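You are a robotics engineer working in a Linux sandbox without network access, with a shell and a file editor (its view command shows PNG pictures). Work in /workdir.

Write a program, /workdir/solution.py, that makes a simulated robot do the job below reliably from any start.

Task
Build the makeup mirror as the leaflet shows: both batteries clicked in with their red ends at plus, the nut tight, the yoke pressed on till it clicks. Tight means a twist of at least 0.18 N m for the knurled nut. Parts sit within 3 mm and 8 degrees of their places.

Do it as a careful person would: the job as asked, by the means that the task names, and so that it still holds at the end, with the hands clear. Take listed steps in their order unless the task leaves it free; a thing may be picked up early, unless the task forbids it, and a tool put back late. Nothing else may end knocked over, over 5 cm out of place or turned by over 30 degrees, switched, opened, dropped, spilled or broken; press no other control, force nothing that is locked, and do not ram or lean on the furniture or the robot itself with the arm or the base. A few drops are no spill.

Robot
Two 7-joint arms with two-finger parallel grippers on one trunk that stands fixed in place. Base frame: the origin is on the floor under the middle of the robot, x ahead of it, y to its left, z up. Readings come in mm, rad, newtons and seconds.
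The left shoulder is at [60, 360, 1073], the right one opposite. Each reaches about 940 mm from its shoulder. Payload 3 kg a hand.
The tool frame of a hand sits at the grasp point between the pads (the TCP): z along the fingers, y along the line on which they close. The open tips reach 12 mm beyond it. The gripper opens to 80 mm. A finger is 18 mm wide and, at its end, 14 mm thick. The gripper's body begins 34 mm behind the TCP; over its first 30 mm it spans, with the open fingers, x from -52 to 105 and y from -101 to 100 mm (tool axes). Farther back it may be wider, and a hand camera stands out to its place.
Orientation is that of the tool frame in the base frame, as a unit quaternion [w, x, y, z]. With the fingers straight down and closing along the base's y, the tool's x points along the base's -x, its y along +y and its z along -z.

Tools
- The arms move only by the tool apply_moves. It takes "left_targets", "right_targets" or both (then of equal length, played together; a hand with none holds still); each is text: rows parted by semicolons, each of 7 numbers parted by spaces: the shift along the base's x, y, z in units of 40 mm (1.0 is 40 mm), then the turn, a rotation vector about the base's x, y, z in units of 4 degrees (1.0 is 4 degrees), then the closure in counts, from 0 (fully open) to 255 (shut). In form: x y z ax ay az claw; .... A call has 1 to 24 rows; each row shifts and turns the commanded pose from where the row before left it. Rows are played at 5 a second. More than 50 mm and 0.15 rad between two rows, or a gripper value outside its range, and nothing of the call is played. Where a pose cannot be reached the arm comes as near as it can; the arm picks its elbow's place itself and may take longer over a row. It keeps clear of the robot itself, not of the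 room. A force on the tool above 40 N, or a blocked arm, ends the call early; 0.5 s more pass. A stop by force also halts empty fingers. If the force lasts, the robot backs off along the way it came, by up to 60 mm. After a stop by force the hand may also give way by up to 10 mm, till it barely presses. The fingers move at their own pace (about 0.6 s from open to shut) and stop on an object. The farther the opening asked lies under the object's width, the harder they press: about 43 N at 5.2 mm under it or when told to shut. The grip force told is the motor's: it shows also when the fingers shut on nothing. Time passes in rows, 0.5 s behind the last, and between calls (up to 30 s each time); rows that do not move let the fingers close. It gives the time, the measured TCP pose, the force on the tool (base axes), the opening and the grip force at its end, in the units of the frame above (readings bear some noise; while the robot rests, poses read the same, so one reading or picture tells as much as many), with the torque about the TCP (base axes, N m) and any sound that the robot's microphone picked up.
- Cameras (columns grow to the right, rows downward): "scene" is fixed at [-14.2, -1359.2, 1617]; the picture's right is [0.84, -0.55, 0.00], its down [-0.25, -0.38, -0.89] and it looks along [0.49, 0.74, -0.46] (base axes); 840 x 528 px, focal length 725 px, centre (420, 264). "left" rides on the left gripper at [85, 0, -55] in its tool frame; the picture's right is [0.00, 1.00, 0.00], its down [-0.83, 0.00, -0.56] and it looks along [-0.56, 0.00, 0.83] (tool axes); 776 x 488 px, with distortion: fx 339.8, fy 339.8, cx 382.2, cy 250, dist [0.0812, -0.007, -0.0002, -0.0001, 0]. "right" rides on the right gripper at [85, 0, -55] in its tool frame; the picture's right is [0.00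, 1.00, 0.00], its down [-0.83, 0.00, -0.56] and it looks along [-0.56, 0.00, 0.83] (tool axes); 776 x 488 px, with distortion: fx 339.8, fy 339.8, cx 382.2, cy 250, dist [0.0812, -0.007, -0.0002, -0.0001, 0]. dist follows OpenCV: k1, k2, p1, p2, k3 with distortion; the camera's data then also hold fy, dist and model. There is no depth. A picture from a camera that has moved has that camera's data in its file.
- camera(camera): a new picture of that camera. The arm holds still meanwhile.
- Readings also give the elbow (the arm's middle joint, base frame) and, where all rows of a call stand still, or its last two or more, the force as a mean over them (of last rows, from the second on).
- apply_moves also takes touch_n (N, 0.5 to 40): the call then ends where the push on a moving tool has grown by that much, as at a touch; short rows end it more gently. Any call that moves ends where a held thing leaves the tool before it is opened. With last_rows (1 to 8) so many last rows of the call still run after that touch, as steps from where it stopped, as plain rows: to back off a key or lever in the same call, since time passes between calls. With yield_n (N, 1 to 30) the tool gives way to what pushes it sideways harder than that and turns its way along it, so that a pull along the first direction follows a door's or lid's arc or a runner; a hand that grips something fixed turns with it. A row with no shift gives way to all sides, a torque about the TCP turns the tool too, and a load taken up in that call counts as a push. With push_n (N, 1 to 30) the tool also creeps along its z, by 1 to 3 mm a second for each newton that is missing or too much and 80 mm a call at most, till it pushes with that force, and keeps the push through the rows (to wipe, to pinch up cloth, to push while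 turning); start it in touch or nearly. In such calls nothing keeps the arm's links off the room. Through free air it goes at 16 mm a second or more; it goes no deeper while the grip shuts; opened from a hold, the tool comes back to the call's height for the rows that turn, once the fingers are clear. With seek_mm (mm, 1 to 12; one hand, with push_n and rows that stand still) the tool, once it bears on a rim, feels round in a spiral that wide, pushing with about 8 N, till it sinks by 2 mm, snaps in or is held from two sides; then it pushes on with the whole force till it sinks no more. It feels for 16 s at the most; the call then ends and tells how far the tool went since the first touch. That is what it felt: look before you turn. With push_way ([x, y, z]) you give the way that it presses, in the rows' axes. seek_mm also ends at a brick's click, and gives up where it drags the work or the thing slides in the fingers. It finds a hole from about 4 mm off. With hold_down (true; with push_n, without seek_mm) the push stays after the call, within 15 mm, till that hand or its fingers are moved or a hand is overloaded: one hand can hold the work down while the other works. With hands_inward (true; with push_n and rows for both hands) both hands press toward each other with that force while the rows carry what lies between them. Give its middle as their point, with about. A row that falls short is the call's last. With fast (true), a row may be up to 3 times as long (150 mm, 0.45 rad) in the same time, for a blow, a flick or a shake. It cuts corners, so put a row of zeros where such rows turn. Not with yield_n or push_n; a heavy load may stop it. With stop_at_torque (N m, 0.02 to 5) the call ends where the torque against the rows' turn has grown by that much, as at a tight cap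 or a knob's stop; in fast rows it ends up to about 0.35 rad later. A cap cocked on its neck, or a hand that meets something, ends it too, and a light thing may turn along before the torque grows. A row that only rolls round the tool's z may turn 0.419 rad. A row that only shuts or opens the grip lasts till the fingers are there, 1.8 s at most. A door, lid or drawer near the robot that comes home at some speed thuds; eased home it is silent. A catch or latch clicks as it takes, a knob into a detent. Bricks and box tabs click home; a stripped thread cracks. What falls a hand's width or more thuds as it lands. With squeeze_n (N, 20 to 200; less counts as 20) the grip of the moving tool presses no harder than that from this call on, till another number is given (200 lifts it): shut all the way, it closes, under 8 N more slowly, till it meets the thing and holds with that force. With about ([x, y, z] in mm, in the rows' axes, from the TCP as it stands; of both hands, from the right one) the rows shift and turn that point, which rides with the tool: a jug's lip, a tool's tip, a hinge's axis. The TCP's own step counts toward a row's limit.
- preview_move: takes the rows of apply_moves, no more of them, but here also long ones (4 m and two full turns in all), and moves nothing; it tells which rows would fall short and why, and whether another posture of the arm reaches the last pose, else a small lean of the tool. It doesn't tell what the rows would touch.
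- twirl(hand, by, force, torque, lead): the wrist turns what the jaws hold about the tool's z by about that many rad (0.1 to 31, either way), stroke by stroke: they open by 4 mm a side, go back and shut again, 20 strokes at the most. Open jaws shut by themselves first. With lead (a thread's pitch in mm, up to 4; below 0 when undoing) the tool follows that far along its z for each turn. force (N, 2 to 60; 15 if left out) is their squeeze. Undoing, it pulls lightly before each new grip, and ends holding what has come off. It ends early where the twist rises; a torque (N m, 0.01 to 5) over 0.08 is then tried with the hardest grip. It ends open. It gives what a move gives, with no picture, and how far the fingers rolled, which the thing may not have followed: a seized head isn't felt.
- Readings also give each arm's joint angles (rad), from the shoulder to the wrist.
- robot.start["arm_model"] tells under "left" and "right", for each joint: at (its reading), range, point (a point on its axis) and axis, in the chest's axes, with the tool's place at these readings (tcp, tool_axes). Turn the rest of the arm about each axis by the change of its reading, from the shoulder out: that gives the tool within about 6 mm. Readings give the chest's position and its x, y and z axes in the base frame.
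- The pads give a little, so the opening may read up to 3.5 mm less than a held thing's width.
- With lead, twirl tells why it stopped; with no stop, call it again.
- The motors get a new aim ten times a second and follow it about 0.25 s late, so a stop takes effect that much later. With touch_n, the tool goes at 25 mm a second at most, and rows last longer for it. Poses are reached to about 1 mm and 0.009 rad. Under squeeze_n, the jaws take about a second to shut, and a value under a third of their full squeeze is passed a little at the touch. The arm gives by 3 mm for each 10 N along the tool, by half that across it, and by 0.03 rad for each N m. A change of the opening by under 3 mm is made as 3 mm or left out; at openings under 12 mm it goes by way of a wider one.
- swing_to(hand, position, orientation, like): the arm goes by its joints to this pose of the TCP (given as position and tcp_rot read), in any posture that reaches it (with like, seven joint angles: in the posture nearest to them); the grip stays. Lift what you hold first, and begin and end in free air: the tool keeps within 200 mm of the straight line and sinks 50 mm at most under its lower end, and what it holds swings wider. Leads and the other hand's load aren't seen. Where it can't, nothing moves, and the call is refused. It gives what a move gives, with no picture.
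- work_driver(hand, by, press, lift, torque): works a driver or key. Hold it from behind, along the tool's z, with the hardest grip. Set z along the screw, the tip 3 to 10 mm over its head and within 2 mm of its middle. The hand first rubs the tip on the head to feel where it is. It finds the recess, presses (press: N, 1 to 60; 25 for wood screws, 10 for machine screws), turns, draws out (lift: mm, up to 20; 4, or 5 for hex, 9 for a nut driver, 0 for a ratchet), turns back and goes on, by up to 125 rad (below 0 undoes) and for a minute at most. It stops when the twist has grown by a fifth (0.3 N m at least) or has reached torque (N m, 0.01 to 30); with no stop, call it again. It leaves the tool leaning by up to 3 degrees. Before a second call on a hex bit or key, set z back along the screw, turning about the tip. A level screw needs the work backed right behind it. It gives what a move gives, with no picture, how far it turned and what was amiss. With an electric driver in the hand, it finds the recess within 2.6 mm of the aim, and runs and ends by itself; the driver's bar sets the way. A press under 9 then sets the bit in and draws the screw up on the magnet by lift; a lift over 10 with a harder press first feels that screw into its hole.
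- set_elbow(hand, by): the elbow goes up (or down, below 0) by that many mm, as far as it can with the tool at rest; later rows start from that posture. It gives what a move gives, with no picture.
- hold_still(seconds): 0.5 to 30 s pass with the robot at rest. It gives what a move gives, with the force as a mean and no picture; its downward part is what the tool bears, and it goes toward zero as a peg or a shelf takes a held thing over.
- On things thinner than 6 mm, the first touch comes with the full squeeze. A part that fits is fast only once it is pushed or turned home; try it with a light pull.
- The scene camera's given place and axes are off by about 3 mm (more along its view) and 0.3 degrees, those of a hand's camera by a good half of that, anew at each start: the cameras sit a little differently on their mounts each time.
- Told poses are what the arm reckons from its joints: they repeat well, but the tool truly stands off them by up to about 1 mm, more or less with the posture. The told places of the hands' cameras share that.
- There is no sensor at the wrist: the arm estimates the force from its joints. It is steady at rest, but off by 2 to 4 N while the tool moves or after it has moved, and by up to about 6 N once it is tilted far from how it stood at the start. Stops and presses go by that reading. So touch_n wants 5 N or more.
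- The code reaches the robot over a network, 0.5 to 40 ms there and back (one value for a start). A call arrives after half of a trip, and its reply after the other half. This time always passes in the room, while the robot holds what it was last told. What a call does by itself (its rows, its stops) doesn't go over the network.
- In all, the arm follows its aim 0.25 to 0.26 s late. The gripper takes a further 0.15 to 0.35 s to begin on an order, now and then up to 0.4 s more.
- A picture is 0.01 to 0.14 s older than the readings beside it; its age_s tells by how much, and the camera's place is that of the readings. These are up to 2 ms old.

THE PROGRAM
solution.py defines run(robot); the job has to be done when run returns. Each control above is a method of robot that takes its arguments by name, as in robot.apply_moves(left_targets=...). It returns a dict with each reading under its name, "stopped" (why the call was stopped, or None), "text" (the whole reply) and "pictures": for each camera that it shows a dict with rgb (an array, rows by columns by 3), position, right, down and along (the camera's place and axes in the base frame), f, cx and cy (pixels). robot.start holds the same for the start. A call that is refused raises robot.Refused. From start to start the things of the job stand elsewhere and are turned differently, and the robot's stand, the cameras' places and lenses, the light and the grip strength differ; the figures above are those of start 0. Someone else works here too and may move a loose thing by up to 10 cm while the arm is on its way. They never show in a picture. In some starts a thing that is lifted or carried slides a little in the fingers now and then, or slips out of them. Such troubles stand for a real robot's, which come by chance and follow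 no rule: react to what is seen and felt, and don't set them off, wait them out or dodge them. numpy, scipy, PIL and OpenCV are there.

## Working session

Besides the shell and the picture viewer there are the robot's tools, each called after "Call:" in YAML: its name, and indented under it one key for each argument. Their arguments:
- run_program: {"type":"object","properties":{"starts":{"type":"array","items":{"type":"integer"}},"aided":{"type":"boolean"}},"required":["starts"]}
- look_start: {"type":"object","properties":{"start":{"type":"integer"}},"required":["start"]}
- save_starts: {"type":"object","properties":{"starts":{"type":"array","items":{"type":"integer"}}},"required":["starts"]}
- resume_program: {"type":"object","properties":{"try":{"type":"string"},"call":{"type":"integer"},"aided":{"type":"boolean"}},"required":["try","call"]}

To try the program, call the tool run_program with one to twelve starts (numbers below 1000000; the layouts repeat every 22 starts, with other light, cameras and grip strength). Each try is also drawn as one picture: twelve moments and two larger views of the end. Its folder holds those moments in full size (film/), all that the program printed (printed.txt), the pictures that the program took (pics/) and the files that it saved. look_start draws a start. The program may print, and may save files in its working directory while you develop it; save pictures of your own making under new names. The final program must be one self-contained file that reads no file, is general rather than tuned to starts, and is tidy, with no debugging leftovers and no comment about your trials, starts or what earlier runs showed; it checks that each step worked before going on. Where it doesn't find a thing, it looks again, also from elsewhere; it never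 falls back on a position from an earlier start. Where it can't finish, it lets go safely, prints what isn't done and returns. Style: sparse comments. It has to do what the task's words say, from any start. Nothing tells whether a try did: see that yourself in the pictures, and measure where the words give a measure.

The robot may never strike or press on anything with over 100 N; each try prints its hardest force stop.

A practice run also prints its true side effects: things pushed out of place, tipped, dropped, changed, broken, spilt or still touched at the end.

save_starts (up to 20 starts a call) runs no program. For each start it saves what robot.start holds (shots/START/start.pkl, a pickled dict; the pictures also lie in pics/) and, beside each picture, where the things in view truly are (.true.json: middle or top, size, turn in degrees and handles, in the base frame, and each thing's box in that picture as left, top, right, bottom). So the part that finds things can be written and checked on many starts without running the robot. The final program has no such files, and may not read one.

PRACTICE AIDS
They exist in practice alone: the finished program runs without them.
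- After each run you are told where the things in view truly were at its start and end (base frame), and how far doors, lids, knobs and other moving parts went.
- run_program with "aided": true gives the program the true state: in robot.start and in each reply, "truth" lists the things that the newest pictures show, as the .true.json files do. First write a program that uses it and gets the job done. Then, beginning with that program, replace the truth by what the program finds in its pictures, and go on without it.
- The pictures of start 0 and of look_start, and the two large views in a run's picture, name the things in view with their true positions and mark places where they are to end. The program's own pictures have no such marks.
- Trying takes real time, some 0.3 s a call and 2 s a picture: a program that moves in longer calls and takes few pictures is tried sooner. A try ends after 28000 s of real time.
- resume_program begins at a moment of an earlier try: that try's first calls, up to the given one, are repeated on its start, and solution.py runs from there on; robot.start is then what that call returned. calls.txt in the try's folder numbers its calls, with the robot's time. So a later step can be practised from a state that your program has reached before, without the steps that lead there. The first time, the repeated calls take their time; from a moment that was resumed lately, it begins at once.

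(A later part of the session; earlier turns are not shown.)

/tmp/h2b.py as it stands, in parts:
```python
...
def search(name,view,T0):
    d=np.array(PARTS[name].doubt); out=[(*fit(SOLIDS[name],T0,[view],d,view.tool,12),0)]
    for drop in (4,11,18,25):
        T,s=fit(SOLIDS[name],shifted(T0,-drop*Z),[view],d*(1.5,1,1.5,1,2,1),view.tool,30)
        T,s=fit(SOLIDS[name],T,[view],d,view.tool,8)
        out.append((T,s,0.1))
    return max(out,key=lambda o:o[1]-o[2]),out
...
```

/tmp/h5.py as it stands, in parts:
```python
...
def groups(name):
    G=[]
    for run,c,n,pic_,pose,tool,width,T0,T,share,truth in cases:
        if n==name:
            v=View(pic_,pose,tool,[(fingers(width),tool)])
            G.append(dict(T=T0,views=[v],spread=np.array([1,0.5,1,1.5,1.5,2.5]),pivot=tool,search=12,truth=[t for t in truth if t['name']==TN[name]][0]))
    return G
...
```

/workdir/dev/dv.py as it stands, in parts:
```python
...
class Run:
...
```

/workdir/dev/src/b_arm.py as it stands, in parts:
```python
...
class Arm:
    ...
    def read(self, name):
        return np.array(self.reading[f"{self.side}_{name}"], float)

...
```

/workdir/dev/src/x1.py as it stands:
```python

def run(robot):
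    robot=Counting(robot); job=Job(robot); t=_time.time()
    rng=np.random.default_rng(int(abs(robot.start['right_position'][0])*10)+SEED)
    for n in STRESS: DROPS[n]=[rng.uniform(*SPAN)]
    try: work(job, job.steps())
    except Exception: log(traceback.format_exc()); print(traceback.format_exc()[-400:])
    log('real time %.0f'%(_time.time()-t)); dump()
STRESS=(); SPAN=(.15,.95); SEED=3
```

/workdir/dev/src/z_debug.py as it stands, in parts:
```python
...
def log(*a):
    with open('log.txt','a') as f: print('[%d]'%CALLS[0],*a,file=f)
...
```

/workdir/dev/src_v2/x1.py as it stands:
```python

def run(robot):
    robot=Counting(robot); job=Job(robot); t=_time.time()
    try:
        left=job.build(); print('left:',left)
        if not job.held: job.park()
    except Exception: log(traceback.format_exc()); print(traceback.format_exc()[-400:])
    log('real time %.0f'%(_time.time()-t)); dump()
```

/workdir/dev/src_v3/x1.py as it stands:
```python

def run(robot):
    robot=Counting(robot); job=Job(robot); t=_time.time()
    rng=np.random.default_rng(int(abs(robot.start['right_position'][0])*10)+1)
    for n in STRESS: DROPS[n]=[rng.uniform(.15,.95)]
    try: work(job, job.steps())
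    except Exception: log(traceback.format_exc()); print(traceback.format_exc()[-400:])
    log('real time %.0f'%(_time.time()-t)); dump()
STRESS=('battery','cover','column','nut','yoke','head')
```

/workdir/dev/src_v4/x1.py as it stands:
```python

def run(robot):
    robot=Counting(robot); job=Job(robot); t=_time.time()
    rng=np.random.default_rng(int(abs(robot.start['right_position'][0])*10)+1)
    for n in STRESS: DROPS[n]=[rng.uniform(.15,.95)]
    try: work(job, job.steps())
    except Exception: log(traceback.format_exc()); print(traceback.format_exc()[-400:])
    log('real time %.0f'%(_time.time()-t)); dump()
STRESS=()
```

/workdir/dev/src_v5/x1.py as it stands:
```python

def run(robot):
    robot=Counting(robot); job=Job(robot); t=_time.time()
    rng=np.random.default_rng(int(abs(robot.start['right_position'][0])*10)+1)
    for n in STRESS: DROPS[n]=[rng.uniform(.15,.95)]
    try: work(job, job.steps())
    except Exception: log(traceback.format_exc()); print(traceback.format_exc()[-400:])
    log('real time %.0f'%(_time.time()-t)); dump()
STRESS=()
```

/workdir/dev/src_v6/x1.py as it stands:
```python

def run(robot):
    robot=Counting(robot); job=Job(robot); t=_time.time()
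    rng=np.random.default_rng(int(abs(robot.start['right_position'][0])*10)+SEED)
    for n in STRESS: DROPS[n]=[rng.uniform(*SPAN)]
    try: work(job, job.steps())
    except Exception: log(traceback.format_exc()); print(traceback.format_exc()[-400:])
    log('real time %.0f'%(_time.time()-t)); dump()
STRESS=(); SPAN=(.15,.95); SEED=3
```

Call:
run_program:
  starts: [67,68,73,78,80,86,87,88,93,94]
  aided: true

```text
start 67: the program ran to its end; ended at 505 s after 358 calls; force stops 0; side effects: none; picture: runs/054_start67/film.png
truly, at the start (base frame, mm): mirror base middle [669.0, -235.0, 794.0], turned -49.0 degrees; battery cover middle [739.0, -45.0, 759.0], turned 89.0 degrees; column middle [512.0, -134.0, 752.0], turned 14.0 degrees; mirror head middle [798.0, -518.0, 813.0], turned -57.0 degrees; battery middle [575.0, -55.0, 755.0], turned -98.0 degrees; battery middle [619.0, -61.0, 755.0], turned 82.0 degrees; knurled nut middle [547.0, 40.0, 746.0], turned -175.0 degrees; yoke middle [644.0, -562.0, 797.0], turned -73.0 degrees; mirror rest middle [798.0, -518.0, 779.0], turned -57.0 degrees; yoke rest middle [644.0, -562.0, 752.0], turned -73.0 degrees; battery rest middle [597.0, -58.0, 746.0], turned -98.0 degrees
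truly, at the end (base frame, mm): mirror base middle [673.0, -235.0, 794.0], turned -76.0 degrees; battery cover middle [674.0, -234.0, 775.0], turned -16.0 degrees; column middle [673.0, -234.0, 807.0], turned -33.0 degrees; mirror head middle [673.0, -235.0, 919.0], turned -76.0 degrees; battery middle [699.0, -228.0, 767.0], turned -77.0 degrees; battery middle [647.0, -241.0, 767.0], turned -76.0 degrees; knurled nut middle [673.0, -235.0, 826.0], turned 121.0 degrees; yoke middle [673.0, -235.0, 880.0], turned -76.0 degrees; yoke rest middle [643.0, -562.0, 752.0], turned -78.0 degrees
the second battery: stopped in row 8 (right hand): the held thing left the tool; the comma
the cover: stopped in row 5 (right hand): the held thing left the tool; the comma
The mirror is built.

start 68: the program ran to its end; ended at 433 s after 303 calls; force stops 0; side effects: none; picture: runs/054_start68/film.png
truly, at the start (base frame, mm): mirror base middle [740.0, -76.0, 794.0], turned -114.0 degrees; battery cover middle [643.0, 217.0, 759.0], turned 168.0 degrees; column middle [597.0, -88.0, 752.0], turned -48.0 degrees; mirror head middle [770.0, -533.0, 813.0], turned -81.0 degrees; battery middle [485.0, 14.0, 755.0], turned -94.0 degrees; battery middle [529.0, 10.0, 755.0], turned 86.0 degrees; knurled nut middle [756.0, 86.0, 746.0], turned 45.0 degrees; yoke middle [582.0, -342.0, 797.0], turned -100.0 degrees; yoke rest middle [582.0, -342.0, 752.0], turned -100.0 degrees; battery rest middle [507.0, 12.0, 746.0], turned -94.0 degrees
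truly, at the end (base frame, mm): mirror base middle [740.0, -76.0, 794.0], turned -114.0 degrees; battery cover middle [740.0, -76.0, 775.0], turned 53.0 degrees; column middle [741.0, -75.0, 807.0], turned -54.0 degrees; mirror head middle [741.0, -75.0, 919.0], turned 65.0 degrees; battery middle [765.0, -87.0, 767.0], turned -115.0 degrees; battery middle [716.0, -64.0, 767.0], turned -115.0 degrees; knurled nut middle [740.0, -76.0, 826.0], turned 10.0 degrees; yoke middle [740.0, -76.0, 880.0], turned -115.0 degrees; yoke rest middle [582.0, -343.0, 752.0], turned -104.0 degrees
The mirror is built.

start 73: the program ran to its end; ended at 511 s after 356 calls; force stops 0; side effects: none; picture: runs/054_start73/film.png
truly, at the start (base frame, mm): mirror base middle [783.0, -191.0, 794.0], turned -130.0 degrees; battery cover middle [680.0, 264.0, 759.0], turned 67.0 degrees; column middle [785.0, 50.0, 752.0], turned 140.0 degrees; mirror head middle [837.0, -406.0, 813.0], turned -69.0 degrees; battery middle [663.0, 19.0, 755.0], turned -53.0 degrees; battery middle [698.0, 45.0, 755.0], turned 127.0 degrees; knurled nut middle [548.0, 128.0, 746.0], turned 151.0 degrees; yoke middle [582.0, -273.0, 797.0], turned -78.0 degrees; yoke rest middle [582.0, -273.0, 752.0], turned -78.0 degrees; battery rest middle [680.0, 32.0, 746.0], turned -53.0 degrees
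truly, at the end (base frame, mm): mirror base middle [779.0, -197.0, 794.0], turned -168.0 degrees; battery cover middle [779.0, -197.0, 775.0], turned -55.0 degrees; column middle [779.0, -198.0, 807.0], turned 31.0 degrees; mirror head middle [778.0, -198.0, 919.0], turned 12.0 degrees; battery middle [785.0, -224.0, 767.0], turned -167.0 degrees; battery middle [773.0, -171.0, 767.0], turned -167.0 degrees; knurled nut middle [779.0, -197.0, 826.0], turned -18.0 degrees; yoke middle [779.0, -197.0, 880.0], turned -168.0 degrees; yoke rest middle [582.0, -274.0, 752.0], turned -83.0 degrees
the first battery: stopped in row 11 (right hand): the held thing left the tool; the comm
the nut: stopped in row 8 (right hand): the held thing left the tool; the comma
The mirror is built.

start 78: the program ran to its end; ended at 555 s after 402 calls; force stops 0; side effects: none; picture: runs/054_start78/film.png
truly, at the start (base frame, mm): mirror base middle [698.0, -190.0, 794.0], turned -177.0 degrees; battery cover middle [699.0, 260.0, 759.0], turned -5.0 degrees; column middle [637.0, -59.0, 752.0], turned -178.0 degrees; mirror head middle [695.0, -435.0, 813.0], turned -62.0 degrees; battery middle [629.0, 100.0, 755.0], turned -119.0 degrees; battery middle [667.0, 78.0, 755.0], turned 61.0 degrees; knurled nut middle [525.0, 222.0, 746.0], turned 68.0 degrees; yoke middle [525.0, -286.0, 797.0], turned -98.0 degrees; yoke rest middle [525.0, -286.0, 752.0], turned -98.0 degrees; mirror rest middle [695.0, -435.0, 779.0], turned -62.0 degrees; battery rest middle [648.0, 89.0, 746.0], turned -119.0 degrees
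truly, at the end (base frame, mm): mirror base middle [697.0, -190.0, 794.0], turned 178.0 degrees; battery cover middle [698.0, -189.0, 775.0], turned -140.0 degrees; column middle [697.0, -190.0, 807.0], turned 162.0 degrees; mirror head middle [697.0, -189.0, 919.0], turned -1.0 degrees; battery middle [696.0, -217.0, 767.0], turned 178.0 degrees; battery middle [698.0, -163.0, 767.0], turned 179.0 degrees; knurled nut middle [697.0, -190.0, 826.0], turned -123.0 degrees; yoke middle [697.0, -190.0, 880.0], turned 179.0 degrees; mirror rest middle [695.0, -435.0, 779.0], turned -62.0 degrees; yoke rest middle [525.0, -286.0, 752.0], turned -102.0 degrees
the cover: stopped in row 5 (right hand): the held thing left the tool; the comma
the nut: stopped in row 9 (right hand): the held thing left the tool; the comma
the nut: stopped in row 21 (right hand): the held thing left the tool; the comm
The mirror is built.

start 80: the program ran to its end; ended at 423 s after 289 calls; force stops 0; side effects: none; picture: runs/054_start80/film.png
truly, at the start (base frame, mm): mirror base middle [772.0, -267.0, 794.0], turned 180.0 degrees; battery cover middle [603.0, -152.0, 759.0], turned -88.0 degrees; column middle [784.0, -86.0, 752.0], turned 49.0 degrees; mirror head middle [831.0, -477.0, 813.0], turned -90.0 degrees; battery middle [693.0, 65.0, 755.0], turned -126.0 degrees; battery middle [729.0, 39.0, 755.0], turned 54.0 degrees; knurled nut middle [562.0, 210.0, 746.0], turned 111.0 degrees; yoke middle [629.0, -481.0, 797.0], turned -60.0 degrees; battery rest middle [711.0, 52.0, 746.0], turned -126.0 degrees; yoke rest middle [629.0, -481.0, 752.0], turned -60.0 degrees; mirror leaflet middle [931.0, 174.0, 873.0], turned -104.0 degrees
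truly, at the end (base frame, mm): mirror base middle [773.0, -265.0, 794.0], turned 174.0 degrees; battery cover middle [773.0, -265.0, 775.0], turned 101.0 degrees; column middle [773.0, -265.0, 807.0], turned 27.0 degrees; mirror head middle [774.0, -265.0, 919.0], turned -5.0 degrees; battery middle [770.0, -292.0, 767.0], turned 173.0 degrees; battery middle [776.0, -238.0, 767.0], turned 173.0 degrees; knurled nut middle [773.0, -265.0, 826.0], turned 64.0 degrees; yoke middle [773.0, -265.0, 880.0], turned -5.0 degrees; yoke rest middle [629.0, -482.0, 752.0], turned -63.0 degrees
The mirror is built.

start 86: the program ran to its end; ended at 427 s after 291 calls; force stops 0; side effects: none; picture: runs/054_start86/film.png
truly, at the start (base frame, mm): mirror base middle [704.0, -151.0, 794.0], turned -80.0 degrees; battery cover middle [631.0, 263.0, 759.0], turned -31.0 degrees; column middle [730.0, 2.0, 752.0], turned -144.0 degrees; mirror head middle [816.0, -497.0, 813.0], turned -88.0 degrees; battery middle [608.0, 49.0, 755.0], turned -112.0 degrees; battery middle [649.0, 32.0, 755.0], turned 68.0 degrees; knurled nut middle [779.0, 102.0, 746.0], turned -126.0 degrees; yoke middle [651.0, -500.0, 797.0], turned -59.0 degrees; battery rest middle [628.0, 41.0, 746.0], turned -112.0 degrees; yoke rest middle [651.0, -500.0, 752.0], turned -59.0 degrees
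truly, at the end (base frame, mm): mirror base middle [705.0, -151.0, 794.0], turned -80.0 degrees; battery cover middle [705.0, -151.0, 775.0], turned -126.0 degrees; column middle [706.0, -151.0, 807.0], turned -154.0 degrees; mirror head middle [706.0, -151.0, 919.0], turned -79.0 degrees; battery middle [732.0, -146.0, 767.0], turned -80.0 degrees; battery middle [679.0, -156.0, 767.0], turned -79.0 degrees; knurled nut middle [705.0, -151.0, 826.0], turned 144.0 degrees; yoke middle [705.0, -151.0, 880.0], turned -79.0 degrees; yoke rest middle [651.0, -499.0, 752.0], turned -62.0 degrees
The mirror is built.

start 87: the program ran to its end; ended at 514 s after 357 calls; force stops 0; side effects: none; picture: runs/054_start87/film.png
truly, at the start (base frame, mm): mirror base middle [733.0, -159.0, 794.0], turned 57.0 degrees; battery cover middle [718.0, 243.0, 759.0], turned 43.0 degrees; column middle [535.0, 231.0, 752.0], turned 47.0 degrees; mirror head middle [750.0, -467.0, 813.0], turned -80.0 degrees; battery middle [671.0, 82.0, 755.0], turned -105.0 degrees; battery middle [714.0, 70.0, 755.0], turned 75.0 degrees; knurled nut middle [546.0, 159.0, 746.0], turned -25.0 degrees; yoke middle [618.0, -383.0, 797.0], turned -73.0 degrees; yoke rest middle [618.0, -383.0, 752.0], turned -73.0 degrees; battery rest middle [693.0, 76.0, 746.0], turned -105.0 degrees
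truly, at the end (base frame, mm): mirror base middle [734.0, -158.0, 794.0], turned 44.0 degrees; battery cover middle [734.0, -157.0, 775.0], turned -133.0 degrees; column middle [734.0, -158.0, 807.0], turned 0.0 degrees; mirror head middle [735.0, -158.0, 919.0], turned 44.0 degrees; battery middle [753.0, -178.0, 767.0], turned 45.0 degrees; battery middle [716.0, -139.0, 767.0], turned 43.0 degrees; knurled nut middle [734.0, -158.0, 826.0], turned -69.0 degrees; yoke middle [734.0, -158.0, 880.0], turned -136.0 degrees; yoke rest middle [617.0, -383.0, 752.0], turned -78.0 degrees; mirror rest middle [750.0, -467.0, 779.0], turned -80.0 degrees
the cover: stopped in row 7 (right hand): the held thing left the tool; the comma
the nut: stopped in row 7 (right hand): the held thing left the tool; the comma
The mirror is built.

start 88: the program ran to its end; ended at 573 s after 413 calls; force stops 0; side effects: none; picture: runs/054_start88/film.png
truly, at the start (base frame, mm): mirror base middle [769.0, -129.0, 794.0], turned 3.0 degrees; battery cover middle [863.0, 87.0, 759.0], turned 119.0 degrees; column middle [647.0, -167.0, 752.0], turned -60.0 degrees; mirror head middle [913.0, -521.0, 813.0], turned -76.0 degrees; battery middle [648.0, 5.0, 755.0], turned -93.0 degrees; battery middle [692.0, 3.0, 755.0], turned 87.0 degrees; knurled nut middle [702.0, 102.0, 746.0], turned 33.0 degrees; yoke middle [637.0, -433.0, 797.0], turned -58.0 degrees; yoke rest middle [637.0, -433.0, 752.0], turned -58.0 degrees; battery rest middle [670.0, 4.0, 746.0], turned -93.0 degrees
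truly, at the end (base frame, mm): mirror base middle [769.0, -130.0, 794.0], turned 5.0 degrees; battery cover middle [769.0, -130.0, 775.0], turned 161.0 degrees; column middle [769.0, -130.0, 807.0], turned -55.0 degrees; mirror head middle [770.0, -130.0, 919.0], turned 6.0 degrees; knurled nut middle [769.0, -130.0, 826.0], turned 6.0 degrees; yoke middle [769.0, -130.0, 880.0], turned 6.0 degrees; yoke rest middle [637.0, -434.0, 752.0], turned -60.0 degrees
the mirror head: stopped in row 4 (right hand): the held thing left the tool; the comma
The mirror is built.

start 93: the program ran to its end; ended at 524 s after 364 calls; force stops 0; side effects: none; picture: runs/054_start93/film.png
truly, at the start (base frame, mm): mirror base middle [666.0, -227.0, 794.0], turned -177.0 degrees; battery cover middle [837.0, -140.0, 759.0], turned -176.0 degrees; column middle [763.0, -1.0, 752.0], turned 67.0 degrees; mirror head middle [953.0, -515.0, 813.0], turned -89.0 degrees; battery middle [596.0, -61.0, 755.0], turned -86.0 degrees; battery middle [640.0, -57.0, 755.0], turned 94.0 degrees; knurled nut middle [753.0, 88.0, 746.0], turned -50.0 degrees; yoke middle [733.0, -456.0, 797.0], turned -106.0 degrees; yoke rest middle [733.0, -456.0, 752.0], turned -106.0 degrees; battery rest middle [618.0, -59.0, 746.0], turned -86.0 degrees
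truly, at the end (base frame, mm): mirror base middle [668.0, -227.0, 794.0], turned 173.0 degrees; battery cover middle [668.0, -228.0, 775.0], turned -152.0 degrees; column middle [668.0, -227.0, 807.0], turned 40.0 degrees; mirror head middle [667.0, -227.0, 919.0], turned 174.0 degrees; battery middle [665.0, -254.0, 767.0], turned 172.0 degrees; battery middle [671.0, -201.0, 767.0], turned 173.0 degrees; knurled nut middle [668.0, -227.0, 826.0], turned 154.0 degrees; yoke middle [668.0, -227.0, 880.0], turned -6.0 degrees; yoke rest middle [733.0, -456.0, 752.0], turned -109.0 degrees
the column: the column is not where it was
The mirror is built.

start 94: the program ran to its end; ended at 662 s after 445 calls; force stops 0; side effects: none; picture: runs/054_start94/film.png
truly, at the start (base frame, mm): mirror base middle [791.0, -170.0, 794.0], turned 149.0 degrees; battery cover middle [853.0, 37.0, 759.0], turned 128.0 degrees; column middle [664.0, 168.0, 752.0], turned -121.0 degrees; mirror head middle [960.0, -403.0, 813.0], turned -62.0 degrees; battery middle [620.0, 75.0, 755.0], turned -82.0 degrees; battery middle [664.0, 81.0, 755.0], turned 98.0 degrees; knurled nut middle [654.0, 258.0, 746.0], turned -157.0 degrees; yoke middle [625.0, -434.0, 797.0], turned -86.0 degrees; battery rest middle [642.0, 78.0, 746.0], turned -82.0 degrees; yoke rest middle [625.0, -434.0, 752.0], turned -86.0 degrees
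truly, at the end (base frame, mm): mirror base middle [781.0, -170.0, 794.0], turned 159.0 degrees; battery cover middle [781.0, -171.0, 775.0], turned -163.0 degrees; column middle [782.0, -171.0, 807.0], turned 114.0 degrees; mirror head middle [782.0, -170.0, 919.0], turned -20.0 degrees; battery middle [772.0, -196.0, 767.0], turned 159.0 degrees; battery middle [791.0, -145.0, 767.0], turned 160.0 degrees; knurled nut middle [781.0, -170.0, 826.0], turned 89.0 degrees; yoke middle [781.0, -170.0, 880.0], turned -20.0 degrees; yoke rest middle [625.0, -434.0, 752.0], turned -91.0 degrees
the cover: stopped in row 5 (right hand): the held thing left the tool; the comma
the cover: stopped in row 16 (right hand): the held thing left the tool; the comm
The mirror is built.
```

```bash
cd /workdir; dev/sm 054 "TROUBLE|Traceback|poor|real time|click|base goes|turned|nut rel|nut height|level" | cut -c1-1100
```

```text
== 054_start67
[11] base goes by 0.0 0.0 -15.0; [66] level 0.78 (-0.7 0.7 1.6 0.0 1.1 -0.2); [69] click True height 786.1; [90] TROUBLE the second battery stopped in row 8 (right hand): the held thing left the tool; the commanded pos; [112] level 0.76 (-0.7 0.5 0.9 -0.1 -2.6 0.9); [115] click True height 786.4; [130] TROUBLE the cover stopped in row 5 (right hand): the held thing left the tool; the commanded pose is now; [235] nut rel 149 base -64.0; [240] turned 280 to 88.6; [245] turned 280 to 87.3; [250] turned 280 to 85.9; [255] turned 280 to 84.6; [260] turned 280 to 83.2; [265] turned 280 to 81.8; [272] turned 280 to 80.5; [279] turned 245 to 80.0; [284] turned 6 to 80.0; [287] nut rel 162 base -77.0; [287] nut height 79.7 tight True; [326] click True height 868.0; [358] real time 624;
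== 054_start68
[41] level 0.83 (-0.4 0.2 1.0 -0.0 -0.5 -0.5); [44] click True height 786.5; [74] level 0.81 (-0.6 0.4 1.2 0.0 0.6 -0.5); [77] click True height 785.9; [164] nut rel 224 base -114.0; [170] turned 280 to 88.6; [175] turned 280 to 87.3; [180] turned 280 to 85.9; [185] turned 280 to 84.6; [190] turned 280 to 83.2; [197] turned 280 to 81.8; [205] turned 280 to 80.5; [211] turned 18 to 80.4; [216] turned 86 to 80.0; [223] turned 107 to 80.0; [228] turned 8 to 80.0; [231] nut rel 235 base -115.0; [231] nut height 79.7 tight True; [270] click True height 867.7; [303] real time 564;
== 054_start73
[30] TROUBLE the first battery stopped in row 11 (right hand): the held thing left the tool; the commanded pos; [75] level 0.78 (-0.7 -0.3 1.1 0.0 0.6 0.5); [78] click True height 786.2; [108] level 0.78 (-0.6 0.3 1.3 0.0 -0.7 0.5); [111] click True height 785.8; [187] TROUBLE the nut stopped in row 8 (right hand): the held thing left the tool; the commanded pose is now t; [234] nut rel 197 base -130.0; [239] turned 280 to 88.6; [244] turned 280 to 87.3; [249] turned 280 to 85.9; [254] turned 280 to 84.5; [259] turned 280 to 83.2; [264] turned 280 to 81.8; [271] turned 280 to 80.5; [278] turned 262 to 80.0; [283] turned 29 to 80.0; [286] nut rel 210 base -168.0; [286] nut height 80.1 tight True; [324] click True height 867.4; [356] real time 658;
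== 054_start78
[40] level 0.81 (-0.3 0.2 1.3 0.0 1.1 0.0); [43] click True height 786.3; [74] level 0.81 (-0.5 0.1 1.4 0.0 3.3 -0.3); [77] click True height 786.4; [94] TROUBLE the cover stopped in row 5 (right hand): the held thing left the tool; the commanded pose is now ; [182] TROUBLE the nut stopped in row 9 (right hand): the held thing left the tool; the commanded pose is now t; [229] TROUBLE the nut stopped in row 21 (right hand): the held thing left the tool; the commanded pose is now ; [278] nut rel 286 base -178.0; [283] turned 280 to 88.6; [289] turned 280 to 87.3; [294] turned 280 to 85.9; [299] turned 280 to 84.6; [304] turned 280 to 83.2; [309] turned 280 to 81.8; [316] turned 280 to 80.5; [322] turned 222 to 80.0; [327] turned 12 to 80.0; [330] nut rel 301 base 178.0; [330] nut height 79.9 tight True; [370] click True height 867.9; [402] real time 688;
== 054_start80
[40] level 0.80 (-0.5 -0.2 1.2 -0.0 2.0 -0.1); [43] click True height 785.9; [72] level 0.78 (3.2 0.3 0.2 -0.0 -12.1 0.4); [76] click True height 785.6; [164] nut rel 93 base -180.0; [169] turned 280 to 88.6; [175] turned 280 to 87.3; [181] turned 280 to 85.9; [186] turned 280 to 84.6; [191] turned 280 to 83.2; [196] turned 280 to 81.8; [203] turned 280 to 80.5; [210] turned 237 to 80.0; [215] turned 28 to 80.0; [218] nut rel 110 base 174.0; [218] nut height 79.9 tight True; [254] click True height 867.3; [289] real time 560;
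== 054_start86
[40] level 0.74 (-0.3 0.2 1.1 0.0 0.1 0.2); [43] click True height 785.8; [73] level 0.82 (-0.7 -0.2 1.7 -0.1 -1.3 0.8); [76] click True height 786.3; [163] nut rel 125 base -80.0; [168] turned 280 to 88.6; [173] turned 280 to 87.3; [178] turned 280 to 85.9; [184] turned 280 to 84.6; [189] turned 280 to 83.2; [194] turned 280 to 81.8; [201] turned 280 to 80.5; [206] turned 81 to 80.1; [214] turned 138 to 80.0; [221] turned 17 to 80.0; [224] nut rel 136 base -80.0; [224] nut height 80.1 tight True; [259] click True height 867.6; [291] real time 553;
== 054_start87
[43] level 0.77 (-0.3 -0.1 0.9 -0.1 -1.1 1.2); [46] click True height 786.0; [76] level 0.82 (-0.3 0.1 1.5 0.0 1.0 0.2); [79] click True height 786.2; [99] TROUBLE the cover stopped in row 7 (right hand): the held thing left the tool; the commanded pose is now ; [188] TROUBLE the nut stopped in row 7 (right hand): the held thing left the tool; the commanded pose is now t; [233] nut rel 101 base 57.0; [240] turned 280 to 88.6; [245] turned 280 to 87.3; [250] turned 280 to 85.9; [255] turned 280 to 84.6; [260] turned 280 to 83.2; [265] turned 280 to 81.8; [272] turned 280 to 80.5; [278] turned 229 to 80.0; [283] turned 19 to 80.0; [286] nut rel 113 base 44.0; [286] nut height 79.7 tight True; [325] click True height 867.8; [357] real time 634;
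== 054_start88
[44] level 0.81 (-0.3 -0.3 1.1 0.0 -1.3 -0.3); [47] click True height 786.1; [79] level 0.80 (-0.6 -0.3 1.8 -0.0 1.8 0.2); [82] click True height 786.3; [212] nut rel 347 base 3.0; [217] turned 280 to 88.6; [224] turned 280 to 87.3; [229] turned 280 to 85.9; [234] turned 280 to 84.6; [239] turned 280 to 83.2; [244] turned 280 to 81.8; [251] turned 279 to 80.5; [257] turned 216 to 80.0; [262] turned 6 to 80.0; [265] nut rel 359 base 5.0; [265] nut height 79.8 tight True; [301] click True height 867.6; [350] TROUBLE the mirror head stopped in row 4 (right hand): the held thing left the tool; the commanded pose ; [413] real time 687;
== 054_start93
[39] level 0.85 (-0.3 -0.4 1.8 -0.0 -1.3 0.6); [42] click True height 786.3; [72] level 0.77 (-0.7 0.3 1.1 0.1 -1.9 -1.1); [75] click True height 786.0; [114] TROUBLE the column the column is not where it was; [186] nut rel 3 base -177.0; [193] turned 280 to 88.6; [198] turned 280 to 87.3; [203] turned 280 to 85.9; [208] turned 280 to 84.6; [213] turned 280 to 83.2; [218] turned 280 to 81.8; [225] turned 279 to 80.5; [232] turned 244 to 80.0; [237] turned 3 to 80.0; [240] nut rel 19 base 173.0; [240] nut height 79.8 tight True; [276] click True height 867.5; [364] real time 657;
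== 054_start94
[11] base goes by -10.0 0.0 15.0; [68] level 0.71 (-0.6 -0.1 1.7 -0.0 1.1 1.2); [71] click True height 787.0; [102] level 0.74 (-0.3 -0.4 0.7 0.0 1.0 -0.6); [105] click True height 787.4; [122] TROUBLE the cover stopped in row 5 (right hand): the held thing left the tool; the commanded pose is now; [154] TROUBLE the cover stopped in row 16 (right hand): the held thing left the tool; the commanded pose is no; [251] nut rel 58 base 165.0; [256] turned 280 to 88.6; [261] turned 280 to 87.3; [268] turned 280 to 85.9; [273] turned 280 to 84.6; [279] turned 280 to 83.2; [284] turned 280 to 81.8; [291] turned 280 to 80.5; [297] turned 220 to 80.0; [302] turned 9 to 80.0; [305] nut rel 70 base 159.0; [305] nut height 79.9 tight True; [341] click True height 869.1; [445] real time 764;
```

```bash
cd /workdir; dev/lg 054_start80 '===== the first battery' 170 | grep -v "\] way\|^ " | sed -n 3,34p
```

```text
[51]   mv r t77 22 (727.2 39.5 833.4) y-36 e (0.6 0.4 0.5) 0.4 F (2.6 1.0 3.0) Tz 0.21 w80.0  
[52] look r ..|battery (729 39 755) y54 t9
[52] measure 0.85 battery 2 (728.3 38.8 754.3) 53.9 err (-0.7 -0.2 -0.7) yaw -0.1
[53]   mv r t79 5 (728.1 38.0 784.8) y-36 e (-0.2 -0.8 -0.1) 0.3 F (2.1 0.2 -0.4) Tz 0.14 w80.0  
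[54] look r ..|battery (729 39 755) y54 t9
[54] measure 0.75 battery 2 (728.2 38.6 754.1) 54.2 err (-0.8 -0.4 -0.9) yaw 0.2
[55]   mv r t80 2 (728.0 38.0 784.9) y-36 e (-0.1 0.0 0.1) 0.0 F (2.1 0.1 -0.3) Tz 0.14 w80.0  
[56]   mv r t82 7 (727.9 38.6 762.7) y-36 e (-0.3 0.0 -0.2) 0.3 F (0.8 1.8 2.1) Tz 0.04 w80.0 touch_n=10 
[57]   mv r t84 2 (728.0 38.5 762.7) y-36 e (0.1 -0.1 0.0) 0.0 F (0.7 1.6 2.0) Tz 0.03 w49.5  
[58]   mv r t85 5 (728.0 38.6 787.6) y-36 e (0.0 0.1 -0.1) 0.0 F (0.9 0.2 -3.5) Tz -0.03 w49.5  
[59] look r ..|battery (729 38 780) y54 t9
[59] hold battery 0.86 0.86 (-0.2 -0.4 0.4 0.3 -1.3 0.4) (-0.3 -0.3 0.6 0.2 -2.8 0.2)
[59] held battery (728.1 38.1 778.4) 53.6 err (-0.9 0.1 -1.6) yaw -0.4
[63]   mv r t91 23 (771.2 -239.3 813.2) y90 e (-0.2 -0.1 -0.1) 0.2 F (1.9 -0.3 1.4) Tz 0.06 w49.5  
[64] look r ..|battery (771 -239 806) y-179 t15
[64] hold battery 0.64 0.68 (0.0 -0.4 0.2 0.9 0.2 1.4) (-0.3 -0.3 0.1 1.5 0.6 1.0)
[64] held battery (771.7 -240.3 804.2) 179.1 err (0.7 -1.3 -1.8) yaw -1.9
[64] measure 0.72 base (771.7 -267.8 739.0) 180.0 err (-0.2 -0.9 -0.5) yaw -0.0
[65]   mv r t92 1 (771.1 -240.6 813.3) y91 e (-0.3 -0.5 0.2) 0.2 F (1.2 0.3 1.0) Tz 0.08 w49.5  
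[66]   mv r t93 1 (772.4 -240.3 799.5) y91 e (1.0 -0.2 0.4) 0.3 F (1.1 0.9 0.0) Tz 0.10 w49.5 touch_n=10 
[67]   mv r t94 1 (770.9 -239.7 791.0) y91 e (-0.5 0.4 -0.1) 0.3 F (1.0 0.2 2.2) Tz 0.05 w49.5 touch_n=10 
[68]   mv r t96 9 (771.3 -239.5 783.7) y91 e (0.4 0.2 6.7) 0.4 F (0.7 -0.4 1.9) Tz 0.11 w49.5 touch_n=6 ['stopped in row 8: touch
[69]   mv r t97 2 (770.2 -239.5 784.0) y92 e (-1.1 0.0 0.3) 0.8 F (1.7 -0.9 1.7) Tz 0.13 w57.7  
[70]   mv r t98 1 (770.5 -239.7 793.1) y92 e (0.3 -0.2 -0.9) 0.0 F (3.1 -0.6 0.3) Tz 0.08 w57.7  
[71]   mv r t99 1 (772.4 -238.7 799.6) y90 e (0.6 0.1 0.7) 0.4 F (0.3 0.0 -0.5) Tz 0.06 w57.7  
[72] look r ..|battery (768 -241 773) y-178 t17
[72] level 0.78 (3.2 0.3 0.2 -0.0 -12.1 0.4)
[73]   mv r t100 1 (762.1 -238.6 800.9) y90 e (-0.3 0.1 -0.7) 0.1 F (0.3 -0.7 0.3) Tz 0.14 w57.7  
[74]   mv r t101 2 (762.1 -238.8 801.1) y90 e (0.0 -0.2 0.2) 0.1 F (0.3 -0.6 0.4) Tz 0.13 w0.0  
[75]   mv r t103 11 (762.2 -238.6 796.2) y90 e (0.1 0.2 12.1) 0.0 F (-0.4 -0.8 0.4) Tz 0.19 w0.0 touch_n=6 ['stopped in row 7: touch
[76]   mv r t108 21 (763.8 -236.5 785.6) y90 e (1.6 2.1 11.4) 0.5 F (-3.6 1.0 19.0) Tz 0.07 w0.0 touch_n=24 ['heard: snap']
[76] click True height 785.6
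```

```bash
cd /workdir; python3 - <<'E'
import re,glob
for d in sorted(glob.glob('runs/054*')+glob.glob('runs/053*')):
    L=open(d+'/log.txt').read().split('\n')
    for i,l in enumerate(L):
        if re.search(r'\] level',l):
            j=max(k for k in range(i) if 'touch_n=6' in L[k])
            if i-j>8: continue
            h=[x for x in L[max(0,j-14):j] if 'held battery' in x]
            g=lambda s:re.search(r'\(([-\d. ]+)\) y(-?\d+) e \(([-\d. ]+)\) ([\d.]+) F \(([-\d. ]+)\)',s).groups()
            a,b,c=g(L[j]),g(L[j+1]),g(L[j+2])
            print(d[5:],'z',a[0].split()[2],'yaw',a[1],'rel e',b[2],b[3],'F',b[4],'|',l.split('level')[1],'|',h[-1].split('err')[1] if h else '')
E
grep -n "^BASE\|^BATTERY\|^SLOT\|^ROD\|^BLADE" -A3 dev/src/a_vision.py | head -40
```

```text
053_start68 z 786.7 yaw 156 rel e 0.1 0.0 0.0 0.0 F -0.3 1.1 -0.4 |  0.82 (-0.7 -0.2 2.2 0.0 10.3 0.2) |  (-0.8 0.2 -1.5) yaw -0.1
053_start68 z 787.3 yaw -25 rel e 0.0 0.0 -0.1 0.0 F -0.5 -0.2 -0.4 |  0.84 (0.0 0.2 0.6 0.0 -12.2 -0.1) |  (-0.4 0.6 -0.6) yaw 1.9
053_start69 z 787.3 yaw -13 rel e -0.5 -0.1 0.0 0.0 F 0.6 -0.9 0.9 |  0.79 (-0.4 0.2 1.9 -0.0 11.6 -0.5) |  (-0.7 1.0 -0.7) yaw 2.0
053_start69 z 785.4 yaw 170 rel e 0.1 0.2 0.1 0.5 F 0.9 1.6 0.1 |  0.82 (-0.0 -0.3 0.8 0.0 -13.1 -0.1) |  (0.8 0.9 -0.6) yaw -0.4
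053_start73 z 787.4 yaw 140 rel e 0.1 0.0 0.2 0.2 F 1.0 0.4 0.4 |  0.79 (0.6 -0.1 0.8 0.0 -12.8 -0.3) |  (0.0 0.2 -1.0) yaw -1.1
053_start73 z 785.2 yaw -40 rel e -1.0 0.1 0.0 0.0 F -1.4 -0.7 -1.7 |  0.28 (0.5 -0.1 0.4 -0.0 10.8 -0.3) |  (-0.1 0.5 -1.0) yaw 0.8
053_start73 z 784.3 yaw -40 rel e 0.1 0.1 0.0 0.0 F -1.1 0.1 0.4 |  0.81 (-0.6 0.4 1.1 0.1 -2.4 -0.9) |  (-0.1 0.3 -1.1) yaw 1.0
053_start76 z 785.7 yaw 91 rel e 0.0 0.0 0.0 0.5 F 0.5 -0.7 -2.0 |  0.89 (-0.9 -0.4 1.9 -0.1 11.8 -0.8) |  (-0.4 -0.8 -0.4) yaw 1.1
053_start76 z 787.0 yaw -88 rel e -1.0 -0.3 -0.2 0.0 F -0.6 -0.3 -0.9 |  0.82 (-0.0 -0.0 1.8 -0.0 -4.0 -0.3) |  (-0.7 0.1 -1.1) yaw -1.0
053_start78 z 785.2 yaw 94 rel e -0.1 0.0 0.0 0.0 F 0.1 -0.1 2.1 |  0.39 (2.4 -0.1 2.1 -0.0 -3.8 -0.3) |  (0.7 -0.4 -0.4) yaw -1.0
053_start78 z 787.1 yaw -88 rel e 0.1 0.1 0.0 0.4 F 0.9 -1.3 2.1 |  0.35 (-0.2 -0.1 -0.4 -0.0 7.0 -1.1) |  (0.8 0.9 -0.4) yaw 1.2
053_start80 z 784.7 yaw -90 rel e 0.0 0.1 0.0 0.0 F 2.1 -0.1 1.1 |  0.83 (0.5 0.3 1.4 0.0 -8.1 -0.0) |  (0.9 0.0 -1.4) yaw 0.3
053_start80 z 786.3 yaw 91 rel e 0.0 0.0 0.0 0.0 F -0.3 0.8 0.9 |  0.22 (-0.2 0.4 -2.3 -0.0 1.1 0.3) |  (0.6 -0.5 -1.7) yaw -1.6
054_start67 z 783.9 yaw 26 rel e 0.0 0.4 0.3 0.4 F 2.1 -0.2 -0.6 |  0.78 (-0.7 0.7 1.6 0.0 1.1 -0.2) |  (0.2 0.4 -0.7) yaw 0.9
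054_start68 z 784.1 yaw 155 rel e -1.1 0.3 0.0 0.0 F -1.3 -0.1 -0.3 |  0.83 (-0.4 0.2 1.0 -0.0 -0.5 -0.5) |  (-0.3 0.0 -1.2) yaw 0.3
054_start68 z 784.2 yaw -25 rel e -0.1 0.2 0.0 0.0 F -1.2 0.0 -1.2 |  0.81 (-0.6 0.4 1.2 0.0 0.6 -0.5) |  (-0.3 0.1 -1.0) yaw 1.4
054_start73 z 783.7 yaw 141 rel e -0.9 -0.2 0.3 0.4 F -1.6 -0.1 0.4 |  0.78 (-0.7 -0.3 1.1 0.0 0.6 0.5) |  (0.1 0.6 -1.1) yaw -0.5
054_start73 z 784.7 yaw -40 rel e 0.0 0.2 0.2 0.6 F -1.6 -0.4 0.3 |  0.78 (-0.6 0.3 1.3 0.0 -0.7 0.5) |  (-0.5 0.9 -1.0) yaw 0.1
054_start78 z 784.8 yaw 93 rel e 0.0 0.0 0.0 0.0 F -0.6 -0.4 2.1 |  0.81 (-0.3 0.2 1.3 0.0 1.1 0.0) |  (0.4 0.4 -1.5) yaw -0.6
054_start78 z 784.4 yaw -86 rel e -0.1 0.0 0.0 0.0 F 1.6 -0.3 1.5 |  0.81 (-0.5 0.1 1.4 0.0 3.3 -0.3) |  (0.2 -0.3 -0.8) yaw -1.1
054_start80 z 784.3 yaw -90 rel e 0.0 0.1 0.0 0.6 F 0.6 -0.1 2.6 |  0.80 (-0.5 -0.2 1.2 -0.0 2.0 -0.1) |  (0.2 0.5 -1.4) yaw 0.9
054_start80 z 783.7 yaw 91 rel e -1.1 0.0 0.3 0.8 F 1.7 -0.9 1.7 |  0.78 (3.2 0.3 0.2 -0.0 -12.1 0.4) |  (0.7 -1.3 -1.8) yaw -1.9
054_start86 z 783.9 yaw 11 rel e 0.0 0.0 0.0 0.0 F 0.3 -0.1 0.3 |  0.74 (-0.3 0.2 1.1 0.0 0.1 0.2) |  (-1.3 -0.2 -1.3) yaw 1.1
054_start86 z 784.3 yaw -169 rel e -0.1 0.0 0.0 0.0 F -0.8 -0.2 0.8 |  0.82 (-0.7 -0.2 1.7 -0.1 -1.3 0.8) |  (-0.5 0.6 -0.7) yaw -0.6
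054_start87 z 784.1 yaw -32 rel e -0.1 -0.1 0.1 0.0 F 0.0 0.1 -1.5 |  0.77 (-0.3 -0.1 0.9 -0.1 -1.1 1.2) |  (-0.8 -0.2 -0.7) yaw -0.9
054_start87 z 784.2 yaw 147 rel e 0.0 0.0 0.0 0.0 F 1.3 -0.4 -1.4 |  0.82 (-0.3 0.1 1.5 0.0 1.0 0.2) |  (-0.1 -0.3 -1.2) yaw 1.2
054_start88 z 784.0 yaw 92 rel e 0.0 0.1 0.1 0.0 F 0.5 0.3 1.4 |  0.81 (-0.3 -0.3 1.1 0.0 -1.3 -0.3) |  (-0.2 -0.1 -1.8) yaw 0.6
054_start88 z 784.1 yaw -88 rel e 0.0 0.0 0.0 0.0 F -0.3 1.4 1.2 |  0.80 (-0.6 -0.3 1.8 -0.0 1.8 0.2) |  (0.1 1.0 -0.3) yaw -0.9
054_start93 z 783.9 yaw 93 rel e -1.1 0.0 -0.3 0.0 F -0.1 -1.7 2.0 |  0.85 (-0.3 -0.4 1.8 -0.0 -1.3 0.6) |  (-0.1 -0.5 -1.7) yaw -0.6
054_start93 z 784.1 yaw -88 rel e -0.5 -0.1 0.0 0.0 F 0.3 -1.4 1.4 |  0.77 (-0.7 0.3 1.1 0.1 -1.9 -1.1) |  (-0.1 0.9 -0.4) yaw 1.2
054_start94 z 785.6 yaw 76 rel e -0.9 0.5 0.2 0.0 F 0.0 1.2 1.6 |  0.71 (-0.6 -0.1 1.7 -0.0 1.1 1.2) |  (1.1 -0.6 0.1) yaw -0.9
054_start94 z 785.7 yaw -104 rel e 0.0 0.0 0.0 0.0 F 0.5 1.6 0.4 |  0.74 (-0.3 -0.4 0.7 0.0 1.0 -0.6) |  (1.0 -0.4 -0.5) yaw -0.2
360:SLOT = 27.0
361:ROD = [post(5.4, 16, 76, "s"), post(5.9, 76, 92, "s"), post(5, 92, 94, "")]
362:BLADE = [Box((-4.35, 4.35), (-2.35, 2.35), (94, 108))]
363-HOLDERS = [solid for y in (-SLOT, SLOT) for s in SIDES for solid in (
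364-    Box((26 * s, 29.5 * s), (y - 9, y + 9), (16, 30.7), "y"),
365-    Box((17 * s, 23 * s), (y + 7.5, y + 10.4), (16, 27.2), "x"),
--
369:BASE = [post(64.8, 0, 15.7, "b"), circle(57.7, 16)] + HOLDERS + ROD + BLADE
370:BATTERY = [Cylinder((-24.5, 0, 0), (11.5, 0, 0), 6.9), Cylinder((11.5, 0, 0), (24, 0, 0), 6.9, "bs")]
371-COVER = [post(64.8, 0, 24, "ab"), post(13.7, 24, 38.8, "bs"), circle(6.2, 38.8), circle(61, 0)]
372-COLUMN = [post(10.92, 0.6, 24.3)] + [circle(r, 12.45 + s * h) for s in SIDES for r, h in ((6.11, 11.65), (7.23, 12.5), (10.45, 12.5))]
373-NUT = [post(15.55, 0, 11.9, "ab"), circle(6.2, 11.9), circle(7.5, 0)]
```

```bash
cd /workdir; python3 - <<'E'
exec(open('dev/dv.py').read())
r=Run('054_start80')
import cv2
from PIL import Image
import glob
print(sorted(glob.glob('runs/054_start80/pics/*'))[:40])
E
```

```text
['runs/054_start80/pics/000_left.json', 'runs/054_start80/pics/000_left.png', 'runs/054_start80/pics/000_right.json', 'runs/054_start80/pics/000_right.png', 'runs/054_start80/pics/000_scene.json', 'runs/054_start80/pics/000_scene.png', 'runs/054_start80/pics/002_left.json', 'runs/054_start80/pics/002_left.png', 'runs/054_start80/pics/007_right.json', 'runs/054_start80/pics/007_right.png', 'runs/054_start80/pics/009_right.json', 'runs/054_start80/pics/009_right.png', 'runs/054_start80/pics/013_right.json', 'runs/054_start80/pics/013_right.png', 'runs/054_start80/pics/022_right.json', 'runs/054_start80/pics/022_right.png', 'runs/054_start80/pics/024_right.json', 'runs/054_start80/pics/024_right.png', 'runs/054_start80/pics/030_right.json', 'runs/054_start80/pics/030_right.png', 'runs/054_start80/pics/036_right.json', 'runs/054_start80/pics/036_right.png', 'runs/054_start80/pics/046_right.json', 'runs/054_start80/pics/046_right.png', 'runs/054_start80/pics/054_right.json',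 'runs/054_start80/pics/054_right.png', 'runs/054_start80/pics/061_right.json', 'runs/054_start80/pics/061_right.png', 'runs/054_start80/pics/063_right.json', 'runs/054_start80/pics/063_right.png', 'runs/054_start80/pics/069_right.json', 'runs/054_start80/pics/069_right.png', 'runs/054_start80/pics/075_right.json', 'runs/054_start80/pics/075_right.png', 'runs/054_start80/pics/084_right.json', 'runs/054_start80/pics/084_right.png', 'runs/054_start80/pics/093_right.json', 'runs/054_start80/pics/093_right.png', 'runs/054_start80/pics/100_right.json', 'runs/054_start80/pics/100_right.png']
```

```bash
cd /workdir; sed -i "s/^STRESS=.*/STRESS=('yoke','head'); SPAN=(.15,.95); SEED=4/" dev/src/x1.py; dev/mk x1
```

```text
2058 lines
```

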